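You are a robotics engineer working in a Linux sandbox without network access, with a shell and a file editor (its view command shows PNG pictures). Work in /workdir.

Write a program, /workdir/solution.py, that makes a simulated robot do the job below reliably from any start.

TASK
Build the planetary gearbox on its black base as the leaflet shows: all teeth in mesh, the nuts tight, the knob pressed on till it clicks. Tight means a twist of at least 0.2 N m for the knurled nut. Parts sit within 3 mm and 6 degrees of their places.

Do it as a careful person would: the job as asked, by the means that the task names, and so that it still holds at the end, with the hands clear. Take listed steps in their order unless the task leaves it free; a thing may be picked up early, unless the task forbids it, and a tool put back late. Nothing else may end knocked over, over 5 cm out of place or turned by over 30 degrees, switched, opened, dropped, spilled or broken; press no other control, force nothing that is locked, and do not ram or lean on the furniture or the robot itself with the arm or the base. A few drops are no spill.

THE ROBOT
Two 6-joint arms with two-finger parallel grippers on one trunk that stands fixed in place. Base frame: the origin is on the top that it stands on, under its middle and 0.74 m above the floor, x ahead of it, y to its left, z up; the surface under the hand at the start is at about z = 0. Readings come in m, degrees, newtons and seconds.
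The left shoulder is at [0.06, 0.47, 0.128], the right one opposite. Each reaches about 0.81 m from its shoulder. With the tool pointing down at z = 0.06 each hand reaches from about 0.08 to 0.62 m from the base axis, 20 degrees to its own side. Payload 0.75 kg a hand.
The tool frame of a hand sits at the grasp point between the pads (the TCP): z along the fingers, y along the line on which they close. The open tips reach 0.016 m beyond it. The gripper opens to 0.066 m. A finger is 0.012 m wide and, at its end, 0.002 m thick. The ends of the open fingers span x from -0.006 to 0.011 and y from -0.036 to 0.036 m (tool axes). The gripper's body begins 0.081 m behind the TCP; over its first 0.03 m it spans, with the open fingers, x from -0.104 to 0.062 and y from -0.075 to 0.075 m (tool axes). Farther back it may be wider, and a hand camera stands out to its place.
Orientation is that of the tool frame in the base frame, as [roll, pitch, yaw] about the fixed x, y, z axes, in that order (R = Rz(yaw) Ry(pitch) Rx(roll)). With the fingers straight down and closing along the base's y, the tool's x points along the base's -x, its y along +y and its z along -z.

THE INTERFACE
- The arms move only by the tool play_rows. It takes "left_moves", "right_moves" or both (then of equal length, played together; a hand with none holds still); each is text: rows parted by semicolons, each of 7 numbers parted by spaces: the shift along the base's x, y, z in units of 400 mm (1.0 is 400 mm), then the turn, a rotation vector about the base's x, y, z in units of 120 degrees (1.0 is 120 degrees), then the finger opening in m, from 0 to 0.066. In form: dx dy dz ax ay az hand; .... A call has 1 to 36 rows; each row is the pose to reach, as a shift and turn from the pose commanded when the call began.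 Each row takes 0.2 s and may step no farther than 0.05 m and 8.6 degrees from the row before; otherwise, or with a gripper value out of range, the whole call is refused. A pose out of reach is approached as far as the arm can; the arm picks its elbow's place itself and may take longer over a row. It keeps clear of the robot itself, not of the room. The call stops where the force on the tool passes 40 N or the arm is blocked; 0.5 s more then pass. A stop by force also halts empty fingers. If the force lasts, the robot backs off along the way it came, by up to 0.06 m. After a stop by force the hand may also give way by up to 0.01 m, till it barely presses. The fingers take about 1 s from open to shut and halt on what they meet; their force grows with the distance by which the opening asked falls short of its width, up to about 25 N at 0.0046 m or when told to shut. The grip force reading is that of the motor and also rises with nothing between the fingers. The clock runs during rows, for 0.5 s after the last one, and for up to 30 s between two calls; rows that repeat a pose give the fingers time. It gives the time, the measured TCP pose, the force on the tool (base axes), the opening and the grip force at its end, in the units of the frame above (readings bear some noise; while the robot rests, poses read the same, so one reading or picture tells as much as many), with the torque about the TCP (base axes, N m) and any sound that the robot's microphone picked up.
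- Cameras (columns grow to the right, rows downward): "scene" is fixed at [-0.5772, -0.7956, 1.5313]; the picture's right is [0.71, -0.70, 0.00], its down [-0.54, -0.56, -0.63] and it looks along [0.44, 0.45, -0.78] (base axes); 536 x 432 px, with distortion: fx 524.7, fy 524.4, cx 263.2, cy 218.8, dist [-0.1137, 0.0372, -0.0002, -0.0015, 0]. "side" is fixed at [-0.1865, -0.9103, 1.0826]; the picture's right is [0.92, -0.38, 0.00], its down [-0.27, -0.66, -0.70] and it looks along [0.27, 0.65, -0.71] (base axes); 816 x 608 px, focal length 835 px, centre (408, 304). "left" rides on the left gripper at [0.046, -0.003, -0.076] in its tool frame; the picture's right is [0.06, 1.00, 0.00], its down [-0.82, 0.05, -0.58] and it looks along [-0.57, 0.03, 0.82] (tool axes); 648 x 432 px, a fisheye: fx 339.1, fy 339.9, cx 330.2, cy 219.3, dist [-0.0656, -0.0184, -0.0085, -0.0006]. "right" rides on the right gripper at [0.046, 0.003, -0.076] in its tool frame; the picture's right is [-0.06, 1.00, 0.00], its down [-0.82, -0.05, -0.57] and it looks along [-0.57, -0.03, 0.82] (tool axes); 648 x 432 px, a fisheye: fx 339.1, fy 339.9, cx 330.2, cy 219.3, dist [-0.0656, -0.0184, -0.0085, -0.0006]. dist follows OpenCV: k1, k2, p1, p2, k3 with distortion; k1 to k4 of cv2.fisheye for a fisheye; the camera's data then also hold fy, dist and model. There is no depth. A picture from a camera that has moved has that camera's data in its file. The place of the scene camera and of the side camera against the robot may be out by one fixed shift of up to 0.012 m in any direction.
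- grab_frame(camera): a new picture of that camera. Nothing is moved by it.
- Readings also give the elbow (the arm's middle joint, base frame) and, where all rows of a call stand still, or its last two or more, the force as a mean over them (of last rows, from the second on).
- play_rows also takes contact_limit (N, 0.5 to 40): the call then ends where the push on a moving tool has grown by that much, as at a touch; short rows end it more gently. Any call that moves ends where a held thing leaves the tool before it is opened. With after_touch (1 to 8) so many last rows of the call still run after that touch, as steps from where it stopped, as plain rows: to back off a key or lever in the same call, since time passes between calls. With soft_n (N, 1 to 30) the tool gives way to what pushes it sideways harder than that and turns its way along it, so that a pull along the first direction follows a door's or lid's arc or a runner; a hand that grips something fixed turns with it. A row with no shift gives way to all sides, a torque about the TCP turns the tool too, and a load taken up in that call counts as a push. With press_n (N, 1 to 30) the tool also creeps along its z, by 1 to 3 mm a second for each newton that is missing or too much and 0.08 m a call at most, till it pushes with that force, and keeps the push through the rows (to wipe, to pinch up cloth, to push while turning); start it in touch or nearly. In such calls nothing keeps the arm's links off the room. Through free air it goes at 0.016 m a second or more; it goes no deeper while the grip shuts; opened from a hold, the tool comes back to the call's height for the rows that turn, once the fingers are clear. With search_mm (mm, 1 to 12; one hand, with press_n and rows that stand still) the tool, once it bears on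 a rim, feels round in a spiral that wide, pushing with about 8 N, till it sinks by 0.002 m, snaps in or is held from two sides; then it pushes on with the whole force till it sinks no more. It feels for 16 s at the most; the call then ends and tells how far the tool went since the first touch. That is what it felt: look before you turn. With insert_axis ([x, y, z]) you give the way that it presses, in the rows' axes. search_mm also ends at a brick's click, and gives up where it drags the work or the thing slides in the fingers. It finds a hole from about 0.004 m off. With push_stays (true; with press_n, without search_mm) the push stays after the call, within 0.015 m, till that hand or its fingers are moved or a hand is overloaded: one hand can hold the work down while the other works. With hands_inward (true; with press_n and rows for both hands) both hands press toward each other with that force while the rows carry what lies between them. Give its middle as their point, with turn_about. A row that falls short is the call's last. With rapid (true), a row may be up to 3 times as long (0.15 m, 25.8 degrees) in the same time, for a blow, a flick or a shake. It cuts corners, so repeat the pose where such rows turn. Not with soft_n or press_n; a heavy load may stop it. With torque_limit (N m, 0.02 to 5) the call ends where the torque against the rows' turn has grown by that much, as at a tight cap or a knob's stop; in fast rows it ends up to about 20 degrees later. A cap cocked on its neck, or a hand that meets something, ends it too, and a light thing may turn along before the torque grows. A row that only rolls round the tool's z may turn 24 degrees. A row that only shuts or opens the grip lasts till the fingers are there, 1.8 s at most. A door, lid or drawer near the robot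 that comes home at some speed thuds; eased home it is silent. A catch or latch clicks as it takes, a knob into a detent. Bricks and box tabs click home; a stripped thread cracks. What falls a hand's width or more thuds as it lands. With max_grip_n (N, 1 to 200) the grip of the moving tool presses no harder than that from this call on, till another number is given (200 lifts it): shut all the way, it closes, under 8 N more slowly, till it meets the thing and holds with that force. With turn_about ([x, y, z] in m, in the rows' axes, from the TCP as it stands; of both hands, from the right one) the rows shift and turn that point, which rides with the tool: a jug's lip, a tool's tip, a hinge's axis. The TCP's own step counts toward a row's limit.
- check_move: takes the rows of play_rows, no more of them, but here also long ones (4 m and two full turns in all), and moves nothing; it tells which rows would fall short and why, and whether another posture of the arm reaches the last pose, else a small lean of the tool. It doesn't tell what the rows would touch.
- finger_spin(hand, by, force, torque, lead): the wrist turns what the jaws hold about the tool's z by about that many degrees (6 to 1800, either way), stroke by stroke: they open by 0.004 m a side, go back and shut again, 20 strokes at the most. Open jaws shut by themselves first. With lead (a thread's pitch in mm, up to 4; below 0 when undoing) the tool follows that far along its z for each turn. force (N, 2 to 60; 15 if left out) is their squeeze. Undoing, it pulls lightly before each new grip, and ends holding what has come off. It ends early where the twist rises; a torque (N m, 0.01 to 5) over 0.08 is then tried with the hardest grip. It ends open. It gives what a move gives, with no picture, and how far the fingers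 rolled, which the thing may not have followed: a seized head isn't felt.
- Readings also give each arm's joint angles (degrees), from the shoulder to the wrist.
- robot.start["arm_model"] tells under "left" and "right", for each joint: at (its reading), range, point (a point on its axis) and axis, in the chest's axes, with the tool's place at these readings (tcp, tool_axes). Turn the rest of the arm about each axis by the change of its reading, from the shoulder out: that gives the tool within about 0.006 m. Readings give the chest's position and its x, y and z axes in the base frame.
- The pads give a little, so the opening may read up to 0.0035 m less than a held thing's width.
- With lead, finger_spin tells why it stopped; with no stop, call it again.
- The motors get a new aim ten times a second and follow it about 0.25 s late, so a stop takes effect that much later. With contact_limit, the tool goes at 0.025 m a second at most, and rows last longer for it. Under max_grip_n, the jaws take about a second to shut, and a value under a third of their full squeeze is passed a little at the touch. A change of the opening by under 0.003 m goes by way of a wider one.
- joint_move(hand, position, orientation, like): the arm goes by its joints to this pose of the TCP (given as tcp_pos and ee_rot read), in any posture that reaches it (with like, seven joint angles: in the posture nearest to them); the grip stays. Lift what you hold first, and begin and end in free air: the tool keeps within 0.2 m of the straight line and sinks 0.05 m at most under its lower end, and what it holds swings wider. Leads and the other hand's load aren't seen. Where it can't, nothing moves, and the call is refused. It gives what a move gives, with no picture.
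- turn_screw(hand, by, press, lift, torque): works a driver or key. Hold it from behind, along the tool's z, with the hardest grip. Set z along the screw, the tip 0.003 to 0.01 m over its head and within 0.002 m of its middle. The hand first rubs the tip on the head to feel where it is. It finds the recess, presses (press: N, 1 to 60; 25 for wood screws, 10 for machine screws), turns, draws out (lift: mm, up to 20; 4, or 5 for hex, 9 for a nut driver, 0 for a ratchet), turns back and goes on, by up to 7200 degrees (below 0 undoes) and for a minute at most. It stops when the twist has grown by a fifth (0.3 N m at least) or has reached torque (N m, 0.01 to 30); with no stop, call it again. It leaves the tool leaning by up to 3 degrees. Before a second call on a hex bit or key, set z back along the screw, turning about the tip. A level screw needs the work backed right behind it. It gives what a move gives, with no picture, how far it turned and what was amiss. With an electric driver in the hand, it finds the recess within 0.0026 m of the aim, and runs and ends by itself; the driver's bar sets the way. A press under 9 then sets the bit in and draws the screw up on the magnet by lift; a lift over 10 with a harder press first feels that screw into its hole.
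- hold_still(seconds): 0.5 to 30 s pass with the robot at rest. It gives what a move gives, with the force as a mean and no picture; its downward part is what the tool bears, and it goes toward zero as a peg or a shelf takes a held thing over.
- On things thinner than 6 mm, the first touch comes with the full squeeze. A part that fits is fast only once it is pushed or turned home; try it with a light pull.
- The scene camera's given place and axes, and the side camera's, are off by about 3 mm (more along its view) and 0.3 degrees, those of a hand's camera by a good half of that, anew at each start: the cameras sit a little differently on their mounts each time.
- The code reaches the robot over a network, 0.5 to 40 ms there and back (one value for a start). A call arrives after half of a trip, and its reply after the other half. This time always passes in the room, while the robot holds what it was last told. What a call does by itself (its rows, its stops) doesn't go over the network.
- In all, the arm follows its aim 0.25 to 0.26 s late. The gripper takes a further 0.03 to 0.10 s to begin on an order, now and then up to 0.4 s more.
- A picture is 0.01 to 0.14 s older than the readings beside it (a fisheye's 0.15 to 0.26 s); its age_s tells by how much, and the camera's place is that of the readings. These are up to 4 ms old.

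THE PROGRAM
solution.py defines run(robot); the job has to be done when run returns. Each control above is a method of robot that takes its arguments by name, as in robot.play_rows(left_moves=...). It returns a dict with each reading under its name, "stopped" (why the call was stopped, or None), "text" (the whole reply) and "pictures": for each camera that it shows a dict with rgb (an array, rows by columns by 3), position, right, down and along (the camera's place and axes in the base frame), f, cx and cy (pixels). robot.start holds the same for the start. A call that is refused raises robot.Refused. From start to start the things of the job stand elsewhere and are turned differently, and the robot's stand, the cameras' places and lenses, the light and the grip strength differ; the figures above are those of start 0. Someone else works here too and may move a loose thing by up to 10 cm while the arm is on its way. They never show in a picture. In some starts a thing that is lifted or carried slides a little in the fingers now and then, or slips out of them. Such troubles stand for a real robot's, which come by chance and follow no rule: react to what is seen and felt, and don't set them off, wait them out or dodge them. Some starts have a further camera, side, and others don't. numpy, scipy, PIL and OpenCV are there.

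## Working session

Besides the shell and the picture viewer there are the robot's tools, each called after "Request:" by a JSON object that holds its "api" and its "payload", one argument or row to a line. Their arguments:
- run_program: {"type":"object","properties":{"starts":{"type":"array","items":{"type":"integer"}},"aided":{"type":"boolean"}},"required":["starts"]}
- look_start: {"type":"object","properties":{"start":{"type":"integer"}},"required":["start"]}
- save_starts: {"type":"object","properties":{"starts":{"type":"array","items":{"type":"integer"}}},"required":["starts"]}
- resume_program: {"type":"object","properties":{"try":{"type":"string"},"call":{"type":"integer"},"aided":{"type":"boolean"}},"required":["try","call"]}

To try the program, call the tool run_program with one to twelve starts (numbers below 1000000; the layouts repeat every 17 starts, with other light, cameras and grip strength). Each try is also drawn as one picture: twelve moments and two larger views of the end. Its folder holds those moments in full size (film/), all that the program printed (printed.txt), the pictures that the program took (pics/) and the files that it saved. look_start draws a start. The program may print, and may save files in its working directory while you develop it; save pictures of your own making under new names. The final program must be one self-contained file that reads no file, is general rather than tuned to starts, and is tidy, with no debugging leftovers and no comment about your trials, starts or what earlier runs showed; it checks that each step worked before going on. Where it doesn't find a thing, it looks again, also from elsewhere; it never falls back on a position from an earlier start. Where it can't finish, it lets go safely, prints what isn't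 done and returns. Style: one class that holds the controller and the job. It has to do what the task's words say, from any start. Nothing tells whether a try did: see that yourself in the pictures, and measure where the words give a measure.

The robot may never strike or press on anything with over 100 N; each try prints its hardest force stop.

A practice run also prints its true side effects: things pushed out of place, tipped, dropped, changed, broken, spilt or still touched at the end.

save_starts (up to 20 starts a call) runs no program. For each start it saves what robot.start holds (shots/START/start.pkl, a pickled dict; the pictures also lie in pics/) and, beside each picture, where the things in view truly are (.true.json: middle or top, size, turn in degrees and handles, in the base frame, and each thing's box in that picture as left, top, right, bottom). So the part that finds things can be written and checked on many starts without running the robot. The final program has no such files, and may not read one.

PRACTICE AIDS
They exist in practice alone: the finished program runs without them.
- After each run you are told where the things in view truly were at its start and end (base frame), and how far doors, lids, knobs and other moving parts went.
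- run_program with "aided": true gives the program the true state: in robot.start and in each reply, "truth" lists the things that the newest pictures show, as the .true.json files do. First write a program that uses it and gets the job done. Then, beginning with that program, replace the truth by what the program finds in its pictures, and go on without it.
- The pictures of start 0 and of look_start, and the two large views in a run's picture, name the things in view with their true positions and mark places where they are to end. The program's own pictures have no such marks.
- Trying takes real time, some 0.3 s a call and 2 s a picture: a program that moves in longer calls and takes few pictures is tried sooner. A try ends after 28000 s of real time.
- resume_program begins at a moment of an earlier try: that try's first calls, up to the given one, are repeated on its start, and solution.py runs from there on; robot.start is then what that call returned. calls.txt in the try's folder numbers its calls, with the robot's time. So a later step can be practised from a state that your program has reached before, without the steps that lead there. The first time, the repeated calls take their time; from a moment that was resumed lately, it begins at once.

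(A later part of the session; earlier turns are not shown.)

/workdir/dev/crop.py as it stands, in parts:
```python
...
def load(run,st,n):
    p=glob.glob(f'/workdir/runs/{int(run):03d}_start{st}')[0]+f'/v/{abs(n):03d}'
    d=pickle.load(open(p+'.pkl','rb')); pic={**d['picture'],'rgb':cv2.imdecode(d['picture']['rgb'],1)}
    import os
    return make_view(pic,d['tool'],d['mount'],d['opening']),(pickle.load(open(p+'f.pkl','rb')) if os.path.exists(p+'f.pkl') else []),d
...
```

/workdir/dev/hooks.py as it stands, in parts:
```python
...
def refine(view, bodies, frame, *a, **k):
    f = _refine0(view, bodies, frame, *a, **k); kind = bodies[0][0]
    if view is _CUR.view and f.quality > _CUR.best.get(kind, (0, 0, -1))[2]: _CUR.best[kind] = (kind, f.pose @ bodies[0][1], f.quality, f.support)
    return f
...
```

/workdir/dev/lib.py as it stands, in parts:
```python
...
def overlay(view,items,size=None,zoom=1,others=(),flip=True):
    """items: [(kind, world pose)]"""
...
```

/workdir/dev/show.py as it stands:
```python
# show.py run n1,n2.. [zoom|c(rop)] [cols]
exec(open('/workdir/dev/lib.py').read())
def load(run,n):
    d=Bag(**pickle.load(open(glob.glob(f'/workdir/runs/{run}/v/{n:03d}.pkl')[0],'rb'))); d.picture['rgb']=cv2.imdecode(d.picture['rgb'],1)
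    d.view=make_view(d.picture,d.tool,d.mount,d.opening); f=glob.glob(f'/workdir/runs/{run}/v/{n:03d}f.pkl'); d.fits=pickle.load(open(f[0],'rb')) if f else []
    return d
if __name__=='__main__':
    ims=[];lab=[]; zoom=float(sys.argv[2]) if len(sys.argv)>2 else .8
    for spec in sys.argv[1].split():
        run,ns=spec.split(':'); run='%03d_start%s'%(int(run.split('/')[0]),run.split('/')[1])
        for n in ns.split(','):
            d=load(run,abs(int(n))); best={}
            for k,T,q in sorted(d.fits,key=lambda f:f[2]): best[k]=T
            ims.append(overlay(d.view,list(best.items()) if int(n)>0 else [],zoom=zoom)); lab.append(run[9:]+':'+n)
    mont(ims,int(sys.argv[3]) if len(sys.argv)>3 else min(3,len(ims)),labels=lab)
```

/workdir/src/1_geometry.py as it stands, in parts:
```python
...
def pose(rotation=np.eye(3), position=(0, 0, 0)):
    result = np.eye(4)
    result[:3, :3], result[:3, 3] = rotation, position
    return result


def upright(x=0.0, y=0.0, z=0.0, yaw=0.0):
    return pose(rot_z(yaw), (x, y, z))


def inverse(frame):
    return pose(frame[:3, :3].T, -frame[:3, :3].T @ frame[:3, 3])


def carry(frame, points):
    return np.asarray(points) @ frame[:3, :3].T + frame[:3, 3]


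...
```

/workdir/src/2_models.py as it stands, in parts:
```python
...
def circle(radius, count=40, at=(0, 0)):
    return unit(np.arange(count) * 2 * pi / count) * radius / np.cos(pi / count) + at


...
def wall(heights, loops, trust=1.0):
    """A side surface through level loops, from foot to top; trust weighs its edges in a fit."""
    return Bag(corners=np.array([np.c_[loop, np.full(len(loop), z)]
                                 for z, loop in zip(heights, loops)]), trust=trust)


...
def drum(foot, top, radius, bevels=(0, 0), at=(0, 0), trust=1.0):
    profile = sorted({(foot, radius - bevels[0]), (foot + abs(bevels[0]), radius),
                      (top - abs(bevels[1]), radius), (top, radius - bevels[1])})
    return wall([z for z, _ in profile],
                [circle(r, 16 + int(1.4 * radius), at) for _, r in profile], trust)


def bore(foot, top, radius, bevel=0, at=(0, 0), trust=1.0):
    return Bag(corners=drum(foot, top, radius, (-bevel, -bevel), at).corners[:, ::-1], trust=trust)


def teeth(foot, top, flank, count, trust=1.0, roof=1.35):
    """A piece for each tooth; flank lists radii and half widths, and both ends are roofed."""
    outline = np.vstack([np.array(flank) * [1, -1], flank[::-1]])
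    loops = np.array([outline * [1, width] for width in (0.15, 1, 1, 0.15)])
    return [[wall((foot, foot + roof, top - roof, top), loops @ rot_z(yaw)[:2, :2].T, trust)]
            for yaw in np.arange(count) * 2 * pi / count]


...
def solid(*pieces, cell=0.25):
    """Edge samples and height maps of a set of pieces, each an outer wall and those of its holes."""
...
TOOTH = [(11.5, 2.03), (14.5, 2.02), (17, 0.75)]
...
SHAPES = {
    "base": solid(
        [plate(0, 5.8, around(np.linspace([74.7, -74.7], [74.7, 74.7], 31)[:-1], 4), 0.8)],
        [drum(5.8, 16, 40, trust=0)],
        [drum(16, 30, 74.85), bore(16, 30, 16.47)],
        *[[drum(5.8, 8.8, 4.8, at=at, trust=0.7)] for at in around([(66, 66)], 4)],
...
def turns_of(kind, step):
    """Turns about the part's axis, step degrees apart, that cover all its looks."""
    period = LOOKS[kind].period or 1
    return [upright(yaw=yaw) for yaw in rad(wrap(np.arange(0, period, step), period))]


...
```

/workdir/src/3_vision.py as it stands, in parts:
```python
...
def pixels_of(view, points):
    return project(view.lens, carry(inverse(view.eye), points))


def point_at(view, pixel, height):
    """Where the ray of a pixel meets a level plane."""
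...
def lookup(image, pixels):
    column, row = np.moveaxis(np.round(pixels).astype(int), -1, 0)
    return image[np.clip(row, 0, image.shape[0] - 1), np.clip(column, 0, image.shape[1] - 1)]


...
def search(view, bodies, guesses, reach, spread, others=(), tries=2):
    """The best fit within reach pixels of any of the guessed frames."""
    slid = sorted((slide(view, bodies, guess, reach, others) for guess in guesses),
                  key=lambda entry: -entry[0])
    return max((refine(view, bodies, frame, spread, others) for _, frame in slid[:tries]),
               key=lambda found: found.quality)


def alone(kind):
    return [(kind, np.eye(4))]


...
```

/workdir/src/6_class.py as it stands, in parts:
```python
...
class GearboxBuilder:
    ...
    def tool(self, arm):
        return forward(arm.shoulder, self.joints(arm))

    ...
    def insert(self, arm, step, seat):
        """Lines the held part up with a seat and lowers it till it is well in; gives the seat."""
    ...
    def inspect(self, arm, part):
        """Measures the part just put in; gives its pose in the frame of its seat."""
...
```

```bash
cd /workdir && cat > dev/nuts.py <<'E'
import re,glob,sys
for f in sorted(glob.glob(sys.argv[1]+'/dev.txt')):
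    on=False;last='';row=''
    for l in open(f):
        m=re.search(r'part \[(\S+) (\S+) (\S+) tilt (\S+)',l.replace(']',''))
        if m: last=m
        if '=carry_over' in l: el=l.split('[')[-1].strip(']\n').split()[2]
        if 'screw t=' in l: on=True; row=f"{f.split('/')[1][4:]} el{el} ({last[1]},{last[2]},{float(last[3])-84:.1f}) t{last[4]}:"
        if on:
            m=re.search(r'=inspect.* \[(\S+) (\S+) (\S+)\]r',l)
            if m: row+=' '+m[3]
            m=re.search(r'=roll\S* (300|80) (\w+) .* q5 (\S+) gap (\S+) T\[\S+ \S+ (\S+)\]',l)
            if m: row+=('' if m[1]=='300' else 't')+('' if m[2]=='True' else f'[{float(m[3])+int(m[1])/2:.0f},{-float(m[5])*100:.0f}]')+('X' if float(m[4])<21 else '')
            if 'force on the tool' in l: row+='F'
            if 'out of reach' in l: row+='O'
            if '=screw' in l or '!!INT' in l: print(row[:330], 'INT'*('INT' in l)); on=False
E
python dev/nuts.py 'runs/019_*'
```

```text
start11 el65 (63.9,0.1,9.1) t0.2: INT
start11 el70 (64.6,-0.2,10.1) t2.6: 7.8 6.5 5.9 4.9 3.8 2.5 1.7 1.1[153,17] -1.0t[16,-0] -1.3t[18,7] 
start11 el63 (-32.7,55.5,8.7) t0.2: 6.4 5.5 4.7 3.6 2.6 1.6 0.3 -0.0[49,13] -1.2t[22,7] -1.1t[25,19] 
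start12 el82 (-31.8,-56.2,6.2) t0.1: 6.6 4.8 3.6 1.4 0.7 -0.6 -0.6 -2.8[70,16] -1.0t[18,19] -1.1t[21,1] 
start12 el49 (-32.6,56.9,6.1) t1.1: 5.7 4.7 3.5[59,6] 3.0 2.2 1.0 0.0 -0.6[232,7] -0.5t -1.6[14,23] -0.5t[13,-8] -0.3t[12,18] 
start12 el58 (64.6,0.2,7.6) t3.4: 5.2 4.6 3.5 2.2 1.4 0.2 -1.4[273,-5] 0.3t[27,8] -0.2t[29,17] 
start13 el83 (-31.8,-57.3,11.0) t4.8: 5.4 4.7 3.2 2.3 1.2 0.0 -1.1 -2.3[80,16] -0.9t[10,14] -0.9t[20,17] 
start13 el44 (-33.1,56.2,6.0) t1.3: 5.0 4.6 3.1 0.9 -0.1 -1.1 -2.0 -1.2[31,11]t -1.1t[57,-2] -1.4t[12,33] 
start13 el54 (65.1,0.3,10.4) t0.1: 5.6 4.8 3.1 2.1 1.2 -0.0 -0.7F -1.3[48,14] 0.0t[49,20] -0.3t[5,22] 
start14 el78 (-32.8,-56.3,8.9) t0.1: 6.9 5.9 4.9 3.8 2.8 1.8 0.5 -0.6[78,16] -1.6t[41,11] -1.0t[8,-6] 
start14 el50 (65.0,0.5,8.2) t0.1: 6.1 4.0 3.5 1.4 0.6 -1.4 -1.3[274,-10] -0.0t[39,7] 0.2t[40,16] 
start14 el45 (-33.0,56.4,10.4) t0.1: 6.0 4.9 4.0 2.9 2.1 0.8 -0.5[230,17] -1.2t -1.1[24,23] -1.3t[8,17] -1.4t[11,19] 
start15 el80 (-32.0,56.0,7.2) t0.8: 6.4 5.4 4.5 3.4 2.3 0.9 -0.1 -1.0[20,9] 0.3t[52,9] 0.1t[13,4] 
start15 el70 (-31.9,-57.1,6.6) t1.0: 6.5 5.0 4.0 3.1 1.8 0.9 0.1[284,25] -0.2t[11,1] 0.0t[6,20] 
start15 el44 (66.0,0.6,9.6) t0.5: 2.6 1.2[37,-1] 5.9tOF 6.3FFO 1.9[56,4] 6.1tFO 2.0[75,2] 5.6t 6.0[62,6] 0.7[219,-0]XO 1.8 0.7 -0.3[3,3] 2.8tOFOO 2.8O[218,-1]XOO -0.8[21,6] 2.1tOO -1.2 -2.2[15,7] 0.7tF 0.6FFFO -2.4[92,4]X 
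start18 el50 (-31.0,-56.6,11.0) t0.3: INT
start18 el63 (-32.1,-55.6,7.3) t0.5: 6.7 6.1 5.0 3.7 2.8 1.0 0.7 -1.4[101,13] -0.3t[56,5] -0.4t[12,-0] 
start18 el42 (65.2,1.1,9.4) t1.8: 4.6XOOOO 7.3OF[39,9] 4.3[51,1] 4.9[34,-0]X 3.9F[43,4] 3.8F[41,3] 4.0O[200,-10]O 3.0O[145,-7]XO 2.1OOFO 4.0[51,-12] 2.0F[60,5]F 3.7tOO 3.8OOFO 2.6O -0.7[146,-1]XOO -1.0[74,1]XO -1.2[102,7]XO -1.8[23,2] 0.5FF 0.4FFFF 0.3FFF -0.2t 
start23 el68 (-32.3,-56.2,8.8) t2.1: 5.9 5.2 4.1 3.0 1.1 1.3 -0.6 -1.5[93,19] -0.0t[47,10] -0.1t[5,7] 
start23 el50 (-32.4,57.3,11.8) t0.7: 2.4 1.2 0.4 -0.7 -1.8 -2.3 -1.9[273,1]X -3.9[24,11] -0.7tF -0.9FF -0.8[9,31] -0.9t[40,13] -0.9t[42,4] 
start23 el48 (64.7,-0.2,7.8) t0.2: 6.0 INT
start3 el81 (-31.7,-56.1,6.8) t0.3: 4.0 5.5 1.7 3.2 -0.5 -1.4 -2.7 -3.8[71,11] -0.5t[51,7] -0.5t[6,14] 
start3 el39 (-32.6,56.9,5.2) t0.8: 5.2 3.7 1.7 0.6 -0.3 -1.8 -2.2 -2.7[29,6] -1.1t[38,5] -1.1t[38,27] 
start3 el53 (65.5,0.9,12.1) t0.4: 3.7 2.6 1.7[37,17] 5.1t 1.5 0.3 -1.0 -1.6 -3.2[262,23] -0.1t[25,13] -0.2t[27,29] 
start5 el84 (-32.1,-55.7,7.2) t0.6: 4.3 4.7 2.2 1.1 0.1 -0.4 -2.2 -3.0[104,10] 0.0t[52,4] -0.4t[10,7] 
start5 el47 (-32.7,56.3,6.9) t0.6: 5.7 5.2 4.2 3.2 1.8 1.0 0.1 -0.9[86,11] -0.8t -0.6[28,17] -0.8t[26,27] -0.7t[28,26] 
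start5 el37 (65.0,0.7,8.7) t0.8: 4.2 3.6 2.3 1.4 0.1 -0.8 -1.5 -2.9[78,17] 0.2t[12,4] -0.1t[11,13] 
start8 el79 (-33.1,-56.3,9.1) t1.8: 5.7 5.6 4.0 2.9 1.4 0.4 0.0 -2.2[78,10] -0.5t[14,-4] -0.7t[27,1] 
start8 el63 (-32.3,56.3,5.3) t0.8: 5.6 4.8 3.5 2.6 1.5 0.7 -0.4[296,19] 0.1t[48,11] 0.3t[6,16] 
start8 el65 (65.5,1.3,12.2) t0.1: 5.4 4.6 3.7 2.3 1.7 0.3 -0.6 -1.3[20,17] 0.4t[33,14] 0.3t[36,27] 
```

```bash
cd /workdir && sed -n '/fit_part t=1185/,$p' runs/019_start11/dev.txt | cut -c1-130 | grep -v "INT\|pick t"; grep -A8 -m1 "not in its seat" runs/019_start11/dev.txt | cut -c1-130; python dev/show.py "19/11:90,91,94,-95 19/18:121,122" 0.75 3
```

```text
 fit_part t=1185 c=882 nut
  =plan right cost 3 from [352.4 -131.0] lean 0 q [ 49  27  92   0  60 -41]
   =sight_loose #132 q0.39/153 [0.4 -3.7 0.0]r[0.0 0.0 0.5] z-0.0
   =sight_loose #133 q0.28/141 [0.0 0.0 0.0]r[0.0 0.0 0.0] z-0.0
  =look_for[2] kn nu
  =plan right cost 10 from [352.7 -134.8] lean 0 q [ 48  26  93   0  59 106]
   =sight_loose #135 q0.38/152 [0.1 -0.4 -0.2]r[0.0 -0.0 -2.0] z-0.3
   =sight_loose #136 q0.29/151 [0.0 0.0 0.0]r[0.0 0.0 0.0] z-0.3
  =look_for[2] kn nu
  =plan right cost 4 from [351.5 -134.1] lean 0 q [ 48  26  93   0  59 -71]
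   =sight_loose #138 q0.34/134 [1.2 -0.4 -0.2]r[0.0 0.0 1.0] z-0.3
   =sight_loose #139 q0.23/120 [0.0 0.0 0.0]r[0.0 0.0 0.0] z-0.3
  =look_for[2] kn
  =hunt[62] kn nu
  =plan right cost 19 from [350.0 -134.8] lean 0 q [48 26 94  0 59 78]
   =sight_loose #161 q0.39/151 [2.6 -0.1 -0.2]r[0.0 0.0 0.7] z-0.2
   =sight_loose #162 q0.28/146 [0.0 0.0 0.0]r[0.0 0.0 0.0] z-0.2
  =look_for[2] kn nu
  =plan right cost 5 from [351.8 -134.9] lean 0 q [  48   26   94    0   59 -100]
   =sight_loose #164 q0.34/131 [1.1 0.1 0.0]r[0.0 0.0 4.3] z-0.0
   =sight_loose #165 q0.23/118 [0.0 0.0 0.0]r[0.0 0.0 0.0] z-0.0
  =look_for[2] kn
  =hunt[63] kn nu
  =plan right cost 32 from [350.1 -134.9] lean 0 q [ 48  25  94   0  59 138]
   =sight_loose #187 q0.38/150 [2.7 -0.2 -0.2]r[-0.0 0.0 0.1] z-0.2
   =sight_loose #188 q0.27/141 [0.0 0.0 0.0]r[0.0 0.0 0.0] z-0.2
  =look_for[2] kn nu
  =plan right cost 8 from [351.8 -134.0] lean 0 q [ 48  26  93   0  60 -11]
   =sight_loose #190 q0.39/152 [1.2 -0.8 -0.1]r[-0.0 -0.0 -0.1] z-0.2
   =sight_loose #191 q0.29/149 [0.0 0.0 0.0]r[0.0 0.0 0.0] z-0.2
  =look_for[2] kn nu
  =plan right cost 11 from [352.6 -134.5] lean -16 q [ 41  22 101  19  50 102]
   =sight_loose #193 q0.38/145 [0.7 -0.7 -0.8]r[0.0 0.0 -0.5] z-0.9
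   =sight_loose #194 q0.39/212 [0.3 -0.5 -1.0]r[0.0 0.0 2.0] z-1.9
   =settle[1] [0.9 -0.1 -0.0]r[-0.3 0.3 -0.4]
   =fingers[1] 16.0 -> 24.7 28.2N
  =look_for[2] kn
    !!INT inspect 731.2 the nut is not in its seat
  =look_for[2] kn nu nu nu
  =plan right cost 0 from [365.9 -288.8] lean 0 q [ 30  12 115   0  51 -14]
  pick t=737 c=583 right nut
   =sight_loose #99 q0.56/216 [0.6 -1.0 0.3]r[0.0 -0.0 0.4] z0.3
   =sight_loose #100 q0.45/234 [0.4 -0.4 0.6]r[0.0 0.0 9.0] z0.9
   =settle[3] [-0.2 -0.1 -0.6]r[-0.0 -0.1 -0.1]
   =fingers[1] 16.0 -> 24.4 26.5N
   =sight_held #101 q0.44/160 [-1.5 -0.1 2.8]r[0.2 2.9 0.0] gap 24.4
```

View /tmp/m.png

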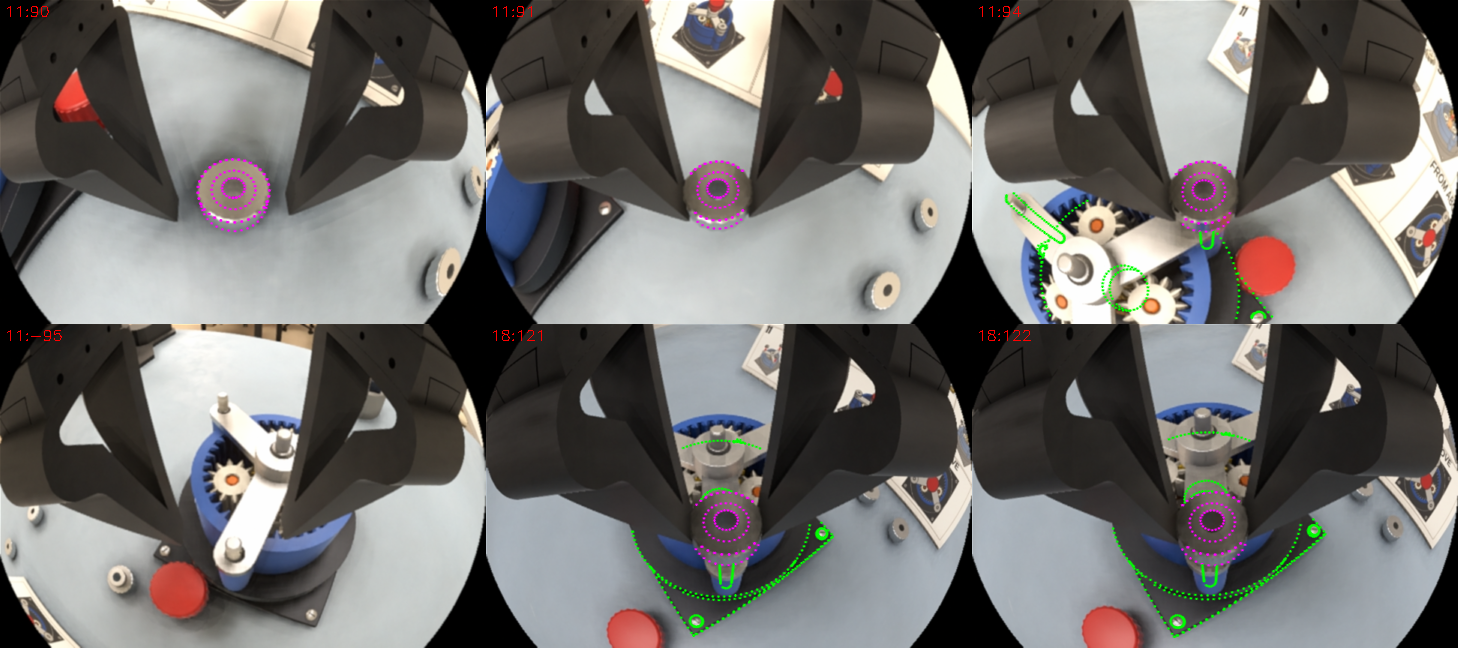

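```bash
cd /workdir && cat dev/crop.py dev/dims.py | cut -c1-220; python dev/crop.py "19/11:-90,90,-91,91,-133,-191 19/18:-118,-119,119,-122,122,-143" 300 6
```

```text
import sys; sys.path.insert(0,'/workdir/dev')
from lib import *
def load(run,st,n):
    p=glob.glob(f'/workdir/runs/{int(run):03d}_start{st}')[0]+f'/v/{abs(n):03d}'
    d=pickle.load(open(p+'.pkl','rb')); pic={**d['picture'],'rgb':cv2.imdecode(d['picture']['rgb'],1)}
    import os
    return make_view(pic,d['tool'],d['mount'],d['opening']),(pickle.load(open(p+'f.pkl','rb')) if os.path.exists(p+'f.pkl') else []),d
if __name__=='__main__':
    ims=[]
    for spec in sys.argv[1].split():
        rs,ns=spec.split(':')
        for n in map(int,ns.split(',')):
            v,f,d=load(*rs.split('/'),n); ims.append(overlay(v,[f[0][:2]],size=int(sys.argv[2])))
    c=int(sys.argv[3]); ims+=[0*ims[0]]*(-len(ims)%c)
    cv2.imwrite('/tmp/m.png',np.vstack([np.hstack(ims[i:i+c]) for i in range(0,len(ims),c)]))
exec(open('/workdir/dev/bundle2.py').read())
def m_planet(hub=11.8,w0=1.9,w1=1.9,tip=17,w2=.6,roof=2.5,b=4.,bev=.6): return [[drum(0,16,hub),bore(0,16,b,bev)],*teeth(0,16,[(11.5,w0),(14.5,w1),(tip,w2)],roof,12)]
def m_bush(r=15.8,c=.5,b=10.,bev=.5,R=20.,z=14.): return [[drum(0,z,r,(c,0)),bore(0,16,b,bev)],[drum(z,16,R),bore(z,16,10.5,trust=0)]]
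def m_output(r=9.8,c=1.,z0=15.5,e=7.9,notch=13.1,pin=3.75,pc=1.,top=34.5,z1=19.5): return [[drum(0,z0,r,(c,0))],[plate(z0,z1,spider(30,e,notch,8))],*[[drum(z1,top,pin,(0,pc),at)] for at in PINS]]
def m_middle(z0=19.,e=7.9,notch=13.1,pin=3.75,pc=1.,top=38.,z1=23.,phase=0.,zf=0.): return [[drum(zf,z0,11.8,trust=.5)],*teeth(zf,z0,TOOTH,12,phase),[plate(z0,z1,spider(30,e,notch,8))],*[[drum(z1,top,pin,(0,pc),at)] for 
def m_ring(R=56.1,lug=9.45,rim=48.3,h=4.2,bev=.5,tip=43.,w0=.6,w1=1.8,w2=3.3,roof=2.5,phase=0.): return [[plate(0,24,lugged_circle(R,65,lug)),bore(0,24,rim),*[bore(0,24,h,bev,at) for at in STUDS]],*teeth(0,24,[(tip,w0),(
def m_base(half=74.7,t=5.8,sr=4.8,sz=9.,R=74.9,z0=16.,hole=16.47,r=3.75,top=101.,c=1.): return [[plate(0,t,around(np.linspace([half,-half],[half,half],31)[:-1],4),.8)],[drum(t,z0,40,trust=0)],[drum(z0,30,R),bore(z0,30,ho
def m_sun(r1=5.72,z1=40.,c1=.3,r2=4.29,top=51.,c2=.5): return [[drum(0,16,11.8)],*teeth(0,16,TOOTH,12),[drum(16,z1,r1,(0,c1))],[drum(z1,top,r2,(0,c2))]]
def m_cover(t=6.,e=11.,notch=12.75,b=6.3,h=4.43,hub=15.9,top=18.): return [[plate(0,t,spider(65,e,notch,16)),bore(0,t,b),*[bore(0,t,h,at=at) for at in STUDS]],[drum(t,top,hub),bore(t,top,b)]]
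def m_nut(z=5.4,r=7.9,R=13.,b=3.9,top=16.): return [[drum(0,z,r)],[drum(z,top,R),bore(z,top,b)]]
def m_knob(z=15.8,r=11.3,R=21.3,top=27.,c0=.5,c1=.5): return [[drum(0,z,r)],[drum(z,top,R,(c0,c1))]]
def gather(kind,runs,least=.42,most=16,dz=0):
    obs=[]
    for run in runs:
        for f in sorted(glob.glob(f'/workdir/runs/{run}/v/*f.pkl')):
            fits=pickle.load(open(f,'rb'))
            if fits[0][0]==kind and fits[0][2]>least: obs.append((f.split('/')[3],int(f[-8:-5]),fits[0][1]))
    return [[load(r,n).view,T,[]] for r,n,T in obs[::max(1,round(len(obs)/most))]]
def allof(fn): return list(inspect.signature(fn).parameters)
```

View /tmp/m.png

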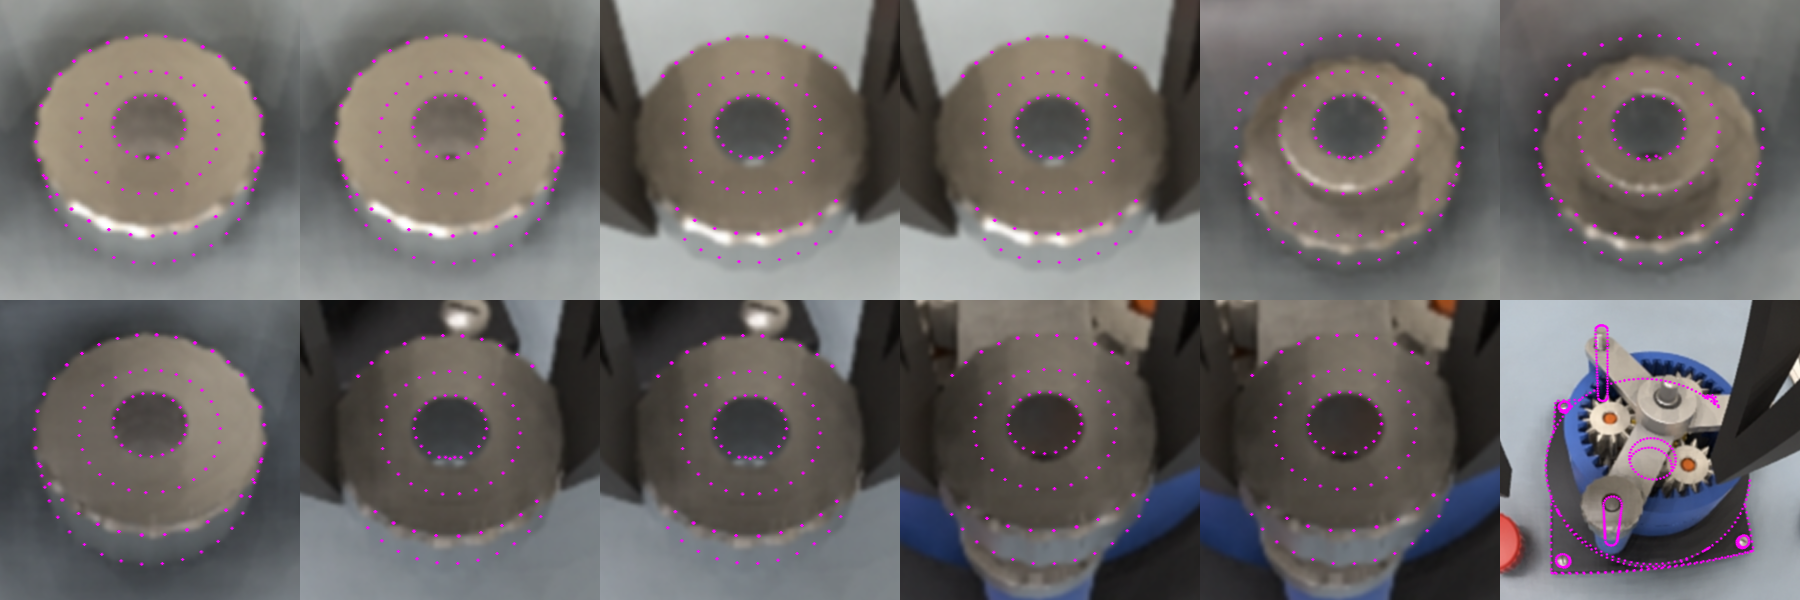

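```bash
cd /workdir && cat > dev/slides.py <<'E'
import re,glob,sys,numpy as np
for f in sorted(glob.glob(sys.argv[1]+'/dev.txt')):
    row=[];ph=''
    for l in open(f):
        if l.startswith(' fit_part'): k=l.split()[3][:3]
        if 'pick t=' in l: ph='P'
        if 'insert t=' in l: ph='C'
        if 'lower t=' in l: ph='L'
        if 'not between' in l: row.append(f'{k}{ph}:DROP')
        m=re.search(r'=sight_held #(\d+) q([\d.]+)/(\d+) \[(.*?)\]r\[(.*?)\]',l)
        if m:
            t=np.array(m[4].split(),float);r=np.array(m[5].split(),float)
            if (np.linalg.norm(t)>2.2 or np.linalg.norm(r[:2])>5) and ph!='L': row.append(f'{k}{ph}#{m[1]}q{m[2][1:]}({t[0]:.0f},{t[2]:.0f},r{r[1]:.0f})')
            if ph=='C': ph='I'
    print(f.split('/')[1][1:].replace('_start','/'),' '.join(row))
E
python dev/slides.py 'runs/01[579]_*'
```

```text
15/0 rinP#17q.66(-0,3,r-29) sunC#82q.63(2,-4,r-2)
15/12 busP#3q.57(-0,2,r-0)
15/5 
15/6 
17/1 outP#10q.27(2,-1,r0) outC#11q.65(2,1,r1) rinP:DROP plaC#70q.54(1,2,r4) covP:DROP nutP:DROP
17/10 
17/13 sunP#92q.47(-2,4,r-19) sunC#93q.54(2,-5,r-1) nutI#125q.39(0,-1,r-6)
17/2 sunC#80q.56(2,-3,r-2) sunC#84q.39(-0,-3,r-46) sunC#88q.55(1,-3,r-1) nutC#101q.29(-1,1,r5) nutI#102q.36(1,-1,r-6)
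17/3 sunC#103q.63(1,-2,r-1) nutP#174q.43(-2,4,r1) nutC#175q.46(3,-4,r0) nutC#189q.49(2,-2,r-1) nutC#203q.44(0,3,r-4)
17/4 
17/6 nutP:DROP
17/7 sunC#88q.59(2,-3,r-1)
19/11 busP#3q.72(0,4,r-2) rinC#18q.60(1,2,r3) sunC#79q.58(2,-4,r-2) nutP#91q.49(-3,4,r0) nutP#101q.44(-2,3,r3) nutC#118q.45(-0,2,r2) nutP:DROP
19/12 plaP:DROP nutC#135q.43(0,1,r7)
19/13 nutP#91q.50(2,0,r2) nutI#93q.39(0,-0,r-7)
19/14 
19/15 
19/16 outC#33q.55(4,-1,r1)
19/18 plaP#71q.43(-2,0,r-2) nutP#119q.40(-2,3,r1)
19/23 
19/3 nutP#125q.45(-3,0,r-1) knoC#144q.53(0,3,r2)
19/5 busC#8q.51(-1,3,r-1) busI#9q.66(-0,2,r-15) nutC#120q.37(-7,-0,r-48)
19/8 outP:DROP sunC#82q.58(2,-3,r-1) nutP#127q.46(-2,1,r-1) knoP#149q.53(3,-3,r-4) knoC#150q.53(-0,1,r-5) knoI#151q.58(1,-2,r19)
19/9 nutC#116q.33(-6,-3,r-54)
```

```bash
cd /workdir && python dev/crop.py "19/5:7,8,9,119,120 19/9:115,116 19/8:149,150,151,81,82" 300 6; grep -A22 "sight_held #116" runs/019_start9/dev.txt | cut -c1-170
```

```text
   =sight_held #116 q0.33/126 [-5.5 -0.4 -2.9]r[3.6 -54.4 1.7] gap 25.0
   =sight_stack #116 q0.53/1402 [0.7 -0.8 0.6]r[0.2 -0.2 -0.2] part [-27.1 -43.5 132.3] tilt 54.3
   !!INT insert 805.4 the nut does not go in
  put_back t=805 c=644 
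   !! play_rows 809.6 stopped in row 17 (right hand): the force on the tool passed its limit at 51 N
   !! play_rows 815.2 stopped in row 11 (right hand): the force on the tool passed its limit at 40 N
   !! play_rows 823.6 stopped in row 18 (right hand): the force on the tool passed its limit at 40 N
   !!INT put_back 823.6 the way of the right hand is barred
 put_back t=824 c=649 
  !! play_rows 829.3 stopped in row 17 (right hand): the force on the tool passed its limit at 40 N
  !! play_rows 834.1 stopped in row 22 (right hand): the force on the tool passed its limit at 40 N
  !! play_rows 842.4 stopped in row 17 (right hand): the force on the tool passed its limit at 56 N
  !!INT put_back 842.4 the way of the right hand is barred
```

View /tmp/m.png

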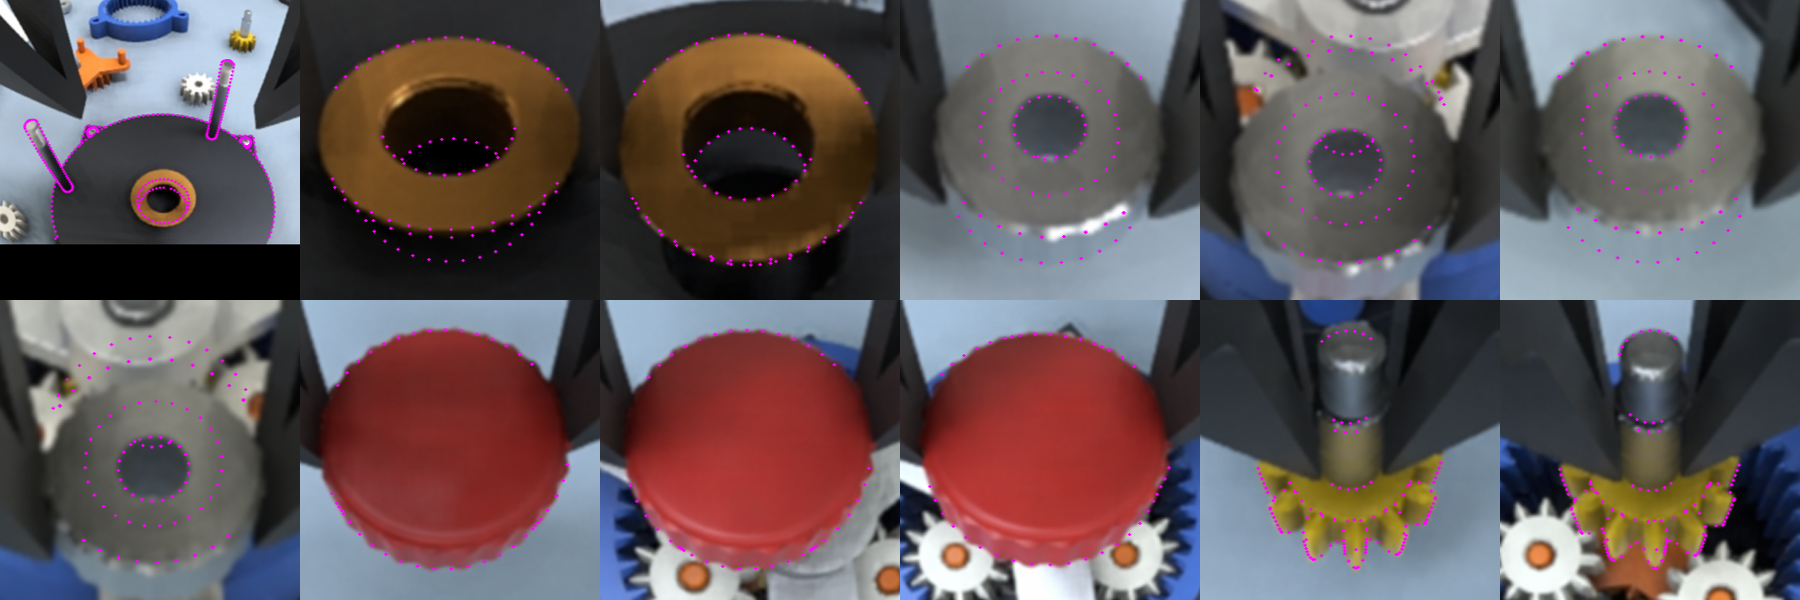

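```bash
cd /workdir && cat > dev/held.py <<'E'
import sys; sys.path.insert(0,'/workdir/dev')
from crop import *
import re,lib
def sequences(pattern):
    """per pick: kind, run, start, [view numbers of sight_held with phase]"""
    out=[]
    for f in sorted(glob.glob(f'/workdir/runs/{pattern}/dev.txt')):
        run,st=re.search(r'(\d+)_start(\d+)',f).groups()
        for l in open(f):
            if l.startswith(' fit_part'): k=' '.join(l.split()[3:])
            if 'pick t=' in l: out.append(Bag(kind=k,run=run,st=st,held=[],loose=[])); ph='P'
            if 'lower t=' in l: ph='L'
            if 'inspect t=' in l: ph='X'
            m=re.search(r'=sight_(held|loose) #(\d+) q([\d.]+)',l)
            if m and ph!='X' and float(m[3])>.25: getattr(out[-1],m[1]).append((int(m[2]),ph))
    return out
E
cat > dev/t_dims.py <<'E'
from held import *
import inspect
def m_sun(r1=5.72,z1=40.,r2=4.29,top=51.): return [[drum(0,16,11.7)],*teeth(0,16,TOOTH,12),[drum(16,z1,r1)],[drum(z1,top,r2)]]
def m_nut(z=6.,R=12.9,top=15.2,b=4.05,bt=16.): return [[drum(0,7,7.9,trust=.4),bore(0,15,5,trust=0)],[drum(z,top,R,trust=.3),bore(0,bt,b)],[wall((14,top),(circle(6,34),circle(R,34)),.7),bore(14,15,5,trust=0)]]
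def m_knob(z=15.8,R=21.3,top=27.,c0=.5,c1=.5): return [[drum(0,z,11.3)],[drum(z,top,R,(c0,c1))]]
S=sequences('019_*')
for kind,fn in ('sun',m_sun),('nut',m_nut),('knob',m_knob):
    obs=[]
    for s in [s for s in S if s.kind==kind and len(s.held)>2][::3 if kind=='nut' else 1]:
        for n,_ in s.loose:
            v,f,d=load(s.run,s.st,n); T=f[0][1].copy(); top=carry(T,[0,0,.016]); T[:2,3]=point_at(v,pixels_of(v,top),.016)[:2]; T[2,3]=0; obs.append((v,T)); z=f[0][1][2,3]
        H=load(s.run,s.st,s.held[0][0])[2]['held'].pose@upright(z=-z)
        v,f,d=load(s.run,s.st,s.held[1][0]); obs.append((v,search(v,alone(kind),[v.tool@H],8,(3,3,.02,.05,.05,5)).pose))
    p={k:x.default for k,x in inspect.signature(fn).parameters.items()}
    def score(p):
        lib.SHAPES[kind]=solid(*fn(**p)); return np.mean([refine(v,alone(kind),T,(3,3,.02,.05,.05,5)).quality for v,T in obs])
    best=score(p); print(kind,len(obs),best)
    for step in .4,.2,.1:
        for k in p:
            for sg in 1,-1:
                while True:
                    q={**p,k:p[k]+sg*step*(2 if k in('z','z1','top','bt','c0','c1') else 1)}; sc=score(q)
                    if sc<=best+3e-4: break
                    p,best=q,sc
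    print({k:round(x,2) for k,x in p.items()},best); score(p)
    dz=np.array([(inverse(T)@refine(v,alone(kind),T,(3,3,3,.05,.05,5)).pose)[2,3] for v,T in obs]).reshape(-1,3)*1e3; print(dz.mean(0),dz.std(0))
E
cd dev && time python t_dims.py
```

```text
sun 33 0.42914443560886106
{'r1': 5.92, 'z1': 40.4, 'r2': 4.39, 'top': 51.8} 0.44483439808561126
[1.13 0.78 1.05] [1.33 1.19 1.17]
nut 30 0.46671804463555705
{'z': 5.8, 'R': 13.1, 'top': 14.8, 'b': 4.15, 'bt': 16.0} 0.4887672201676919
[-0.62  0.81 -0.79] [1.23 1.1  1.38]
knob 18 0.297510615757682
{'z': 17.4, 'R': 21.2, 'top': 27.2, 'c0': 0.5, 'c1': 0.5} 0.3637769451793973
[3.98 3.62 2.27] [0.48 0.47 1.84]
real	0m21.268s
user	0m21.124s
sys	0m0.228s
```

```bash
cd /workdir && python - <<'E'
import glob,json
seen={}
for f in glob.glob('shots/*/pics/*.true.json'):
    for t in json.load(open(f))['things']: seen[t['name']]={k:v for k,v in t.items() if k in('size','foot_top_z')}
print(seen)
E
cat > /tmp/k.py <<'E'
import sys; sys.path.insert(0,'/workdir/dev')
from held import *
ims=[]
for kind in 'knob','sun':
  c=[]
  for st in 3,5,8,12,13,14:
    for n in range(2,75,3):
        v,f,d=load(19,st,n)
        for p in d['loose']:
            if p.kind==kind:
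                m=carry(p.pose,[0,0,.02]); r=v.eye[:3,3]-m
                if lookup(v.clear,pixels_of(v,m))>9/norm(r) and norm(r)<.22: c.append((r[2]/norm(r)+2*norm(r),st,n,v,p.pose))
  for _,st,n,v,T in sorted(c,key=lambda x:x[0])[:6]:
    T=search(v,alone(kind),[T@t for t in turns_of(kind,5)],20,(30,30,.2,.1,.1,10)).pose; ims.append(overlay(v,[(kind,T)],size=300))
cv2.imwrite('/tmp/m.png',np.vstack([np.hstack(ims[i:i+6]) for i in (0,6)]))
E
python /tmp/k.py
```

```text
{'bronze bush': {'size': [0.04, 0.04, 0.016], 'foot_top_z': [0.0, 0.016]}, 'output carrier': {'size': [0.061, 0.068, 0.034], 'foot_top_z': [0.0, 0.035]}, 'middle carrier': {'size': [0.061, 0.068, 0.038], 'foot_top_z': [0.0, 0.038]}, 'planet gear': {'size': [0.034, 0.034, 0.016], 'foot_top_z': [0.0, 0.016]}, 'ring gear': {'size': [0.131, 0.13, 0.024], 'foot_top_z': [0.0, 0.024]}, 'sun gear': {'size': [0.034, 0.034, 0.051], 'foot_top_z': [0.0, 0.051]}, 'gearbox cover': {'size': [0.134, 0.119, 0.018], 'foot_top_z': [0.0, 0.018]}, 'knurled nut': {'size': [0.026, 0.026, 0.016], 'foot_top_z': [0.0, 0.016]}}Traceback (most recent call last):
  File "/tmp/k.py", line 15, in <module>
    cv2.imwrite('/tmp/m.png',np.vstack([np.hstack(ims[i:i+6]) for i in (0,6)]))
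                                        ~~~~~~~~~^^^^^^^^^^^^
    return _nx.concatenate(arrs, 1, dtype=dtype, casting=casting)
           ~~~~~~~~~~~~~~~^^^^^^^^^^^^^^^^^^^^^^^^^^^^^^^^^^^^^^^
ValueError: need at least one array to concatenate
```

View /tmp/m.png

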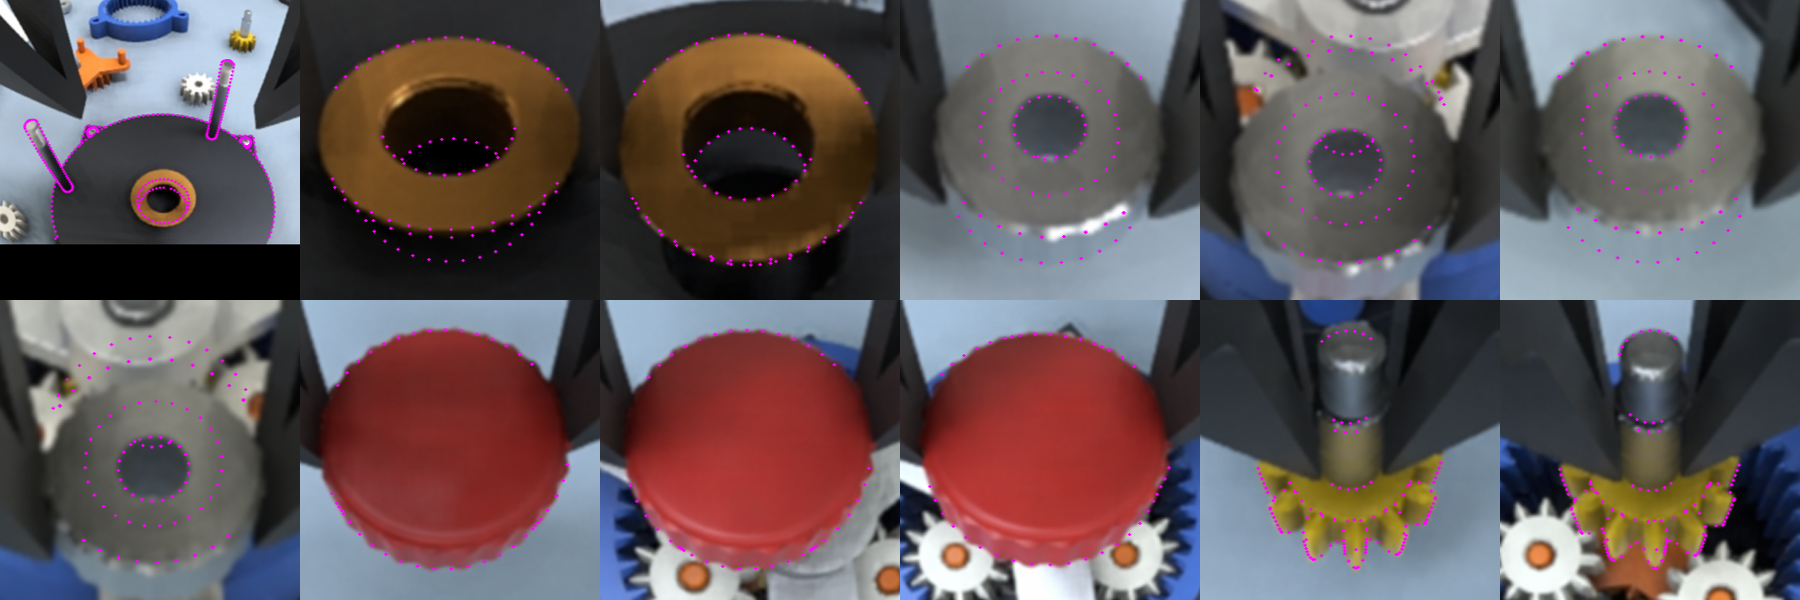

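```bash
cd /workdir/dev && sed -i "s/def m_knob(z=15.8,R=21.3,top=27.,c0=.5,c1=.5): return \[\[drum(0,z,11.3)\],\[drum(z,top,R,(c0,c1))\]\]/def m_knob(z=18.5,R=21.3,c0=.5,c1=1.5): return [[drum(0,z,11.3)],[drum(z,30,R,(c0,c1))]]/; s/for kind,fn in ('sun',m_sun),('nut',m_nut),('knob',m_knob):/for kind,fn in [('knob',m_knob)]:/" t_dims.py && python t_dims.py; cd ..; grep -h -A16 "fit_part.*knob" runs/019_start{3,12}/dev.txt | grep "sight_loose\|sight_held\|fingers" | cut -c1-100; grep -h -B3 -A6 "press t=" runs/019_start{3,12}/dev.txt | cut -c1-120
```

```text
knob 18 0.38564356466973426
{'z': 16.1, 'R': 21.4, 'c0': 1.1, 'c1': 1.5} 0.487286582916166
[ 0.24  0.4  -1.08] [0.67 0.41 1.39]
   =sight_loose #141 q0.46/168 [1.1 -0.4 2.2]r[0.0 0.0 -0.9] z2.3
   =sight_loose #142 q0.40/163 [-0.7 -0.7 1.0]r[0.0 0.0 -7.4] z3.2
   =fingers[1] 31.0 -> 39.4 24.0N
   =sight_held #143 q0.56/174 [1.9 0.0 0.6]r[-0.1 1.7 0.2] gap 39.4
   =sight_held #144 q0.53/170 [0.0 -0.5 2.9]r[0.6 1.5 8.3] gap 39.0
   =sight_loose #148 q0.49/180 [-0.3 1.2 2.4]r[-0.0 0.0 0.7] z2.4
   =sight_loose #149 q0.59/252 [-0.9 0.6 0.7]r[0.0 0.0 -2.4] z3.2
   =fingers[1] 31.0 -> 39.4 26.4N
   =sight_held #150 q0.69/214 [1.3 -0.0 0.0]r[0.1 0.2 -1.3] gap 39.4
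   =sight_held #151 q0.69/217 [0.1 0.2 0.0]r[0.1 -0.6 -1.0] gap 39.4
   =sight_held #145 q0.52/171 [0.4 0.1 0.1]r[0.0 0.9 1.0] gap 39.0
   =sight_stack #145 q0.61/1104 [-0.3 -0.2 0.3]r[0.1 -0.0 -0.1] part [-0.6 -0.5 104.7] tilt 0.7
  =insert[12] True
  press t=1414 c=1022 right
   !! play_rows 1416.0 heard: snap
  =press[2] True
  inspect t=1421 c=1027 right knob
   =sight_stack #146 q0.63/1256 [0.2 -0.2 0.0]r[-0.2 0.0 0.0]
  =inspect[2] #146 q0.58/220 [0.0 -0.4 0.4]r[0.8 -0.0 -1.7]
--
   =sight_held #152 q0.66/203 [0.1 -0.1 -0.1]r[-0.1 -0.0 -0.0] gap 39.4
   =sight_stack #152 q0.59/1103 [-0.3 0.0 0.1]r[0.3 0.2 -0.1] part [-0.0 0.1 104.2] tilt 0.4
  =insert[9] True
  press t=1519 c=1095 left
   !! play_rows 1521.0 heard: snap
  =press[2] True
  inspect t=1526 c=1100 left knob
   =sight_stack #153 q0.61/1012 [-0.0 -0.0 -0.4]r[-0.3 0.0 0.0]
  =inspect[2] #153 q0.64/246 [-0.1 -0.5 -0.4]r[1.0 -0.3 -0.6]
```

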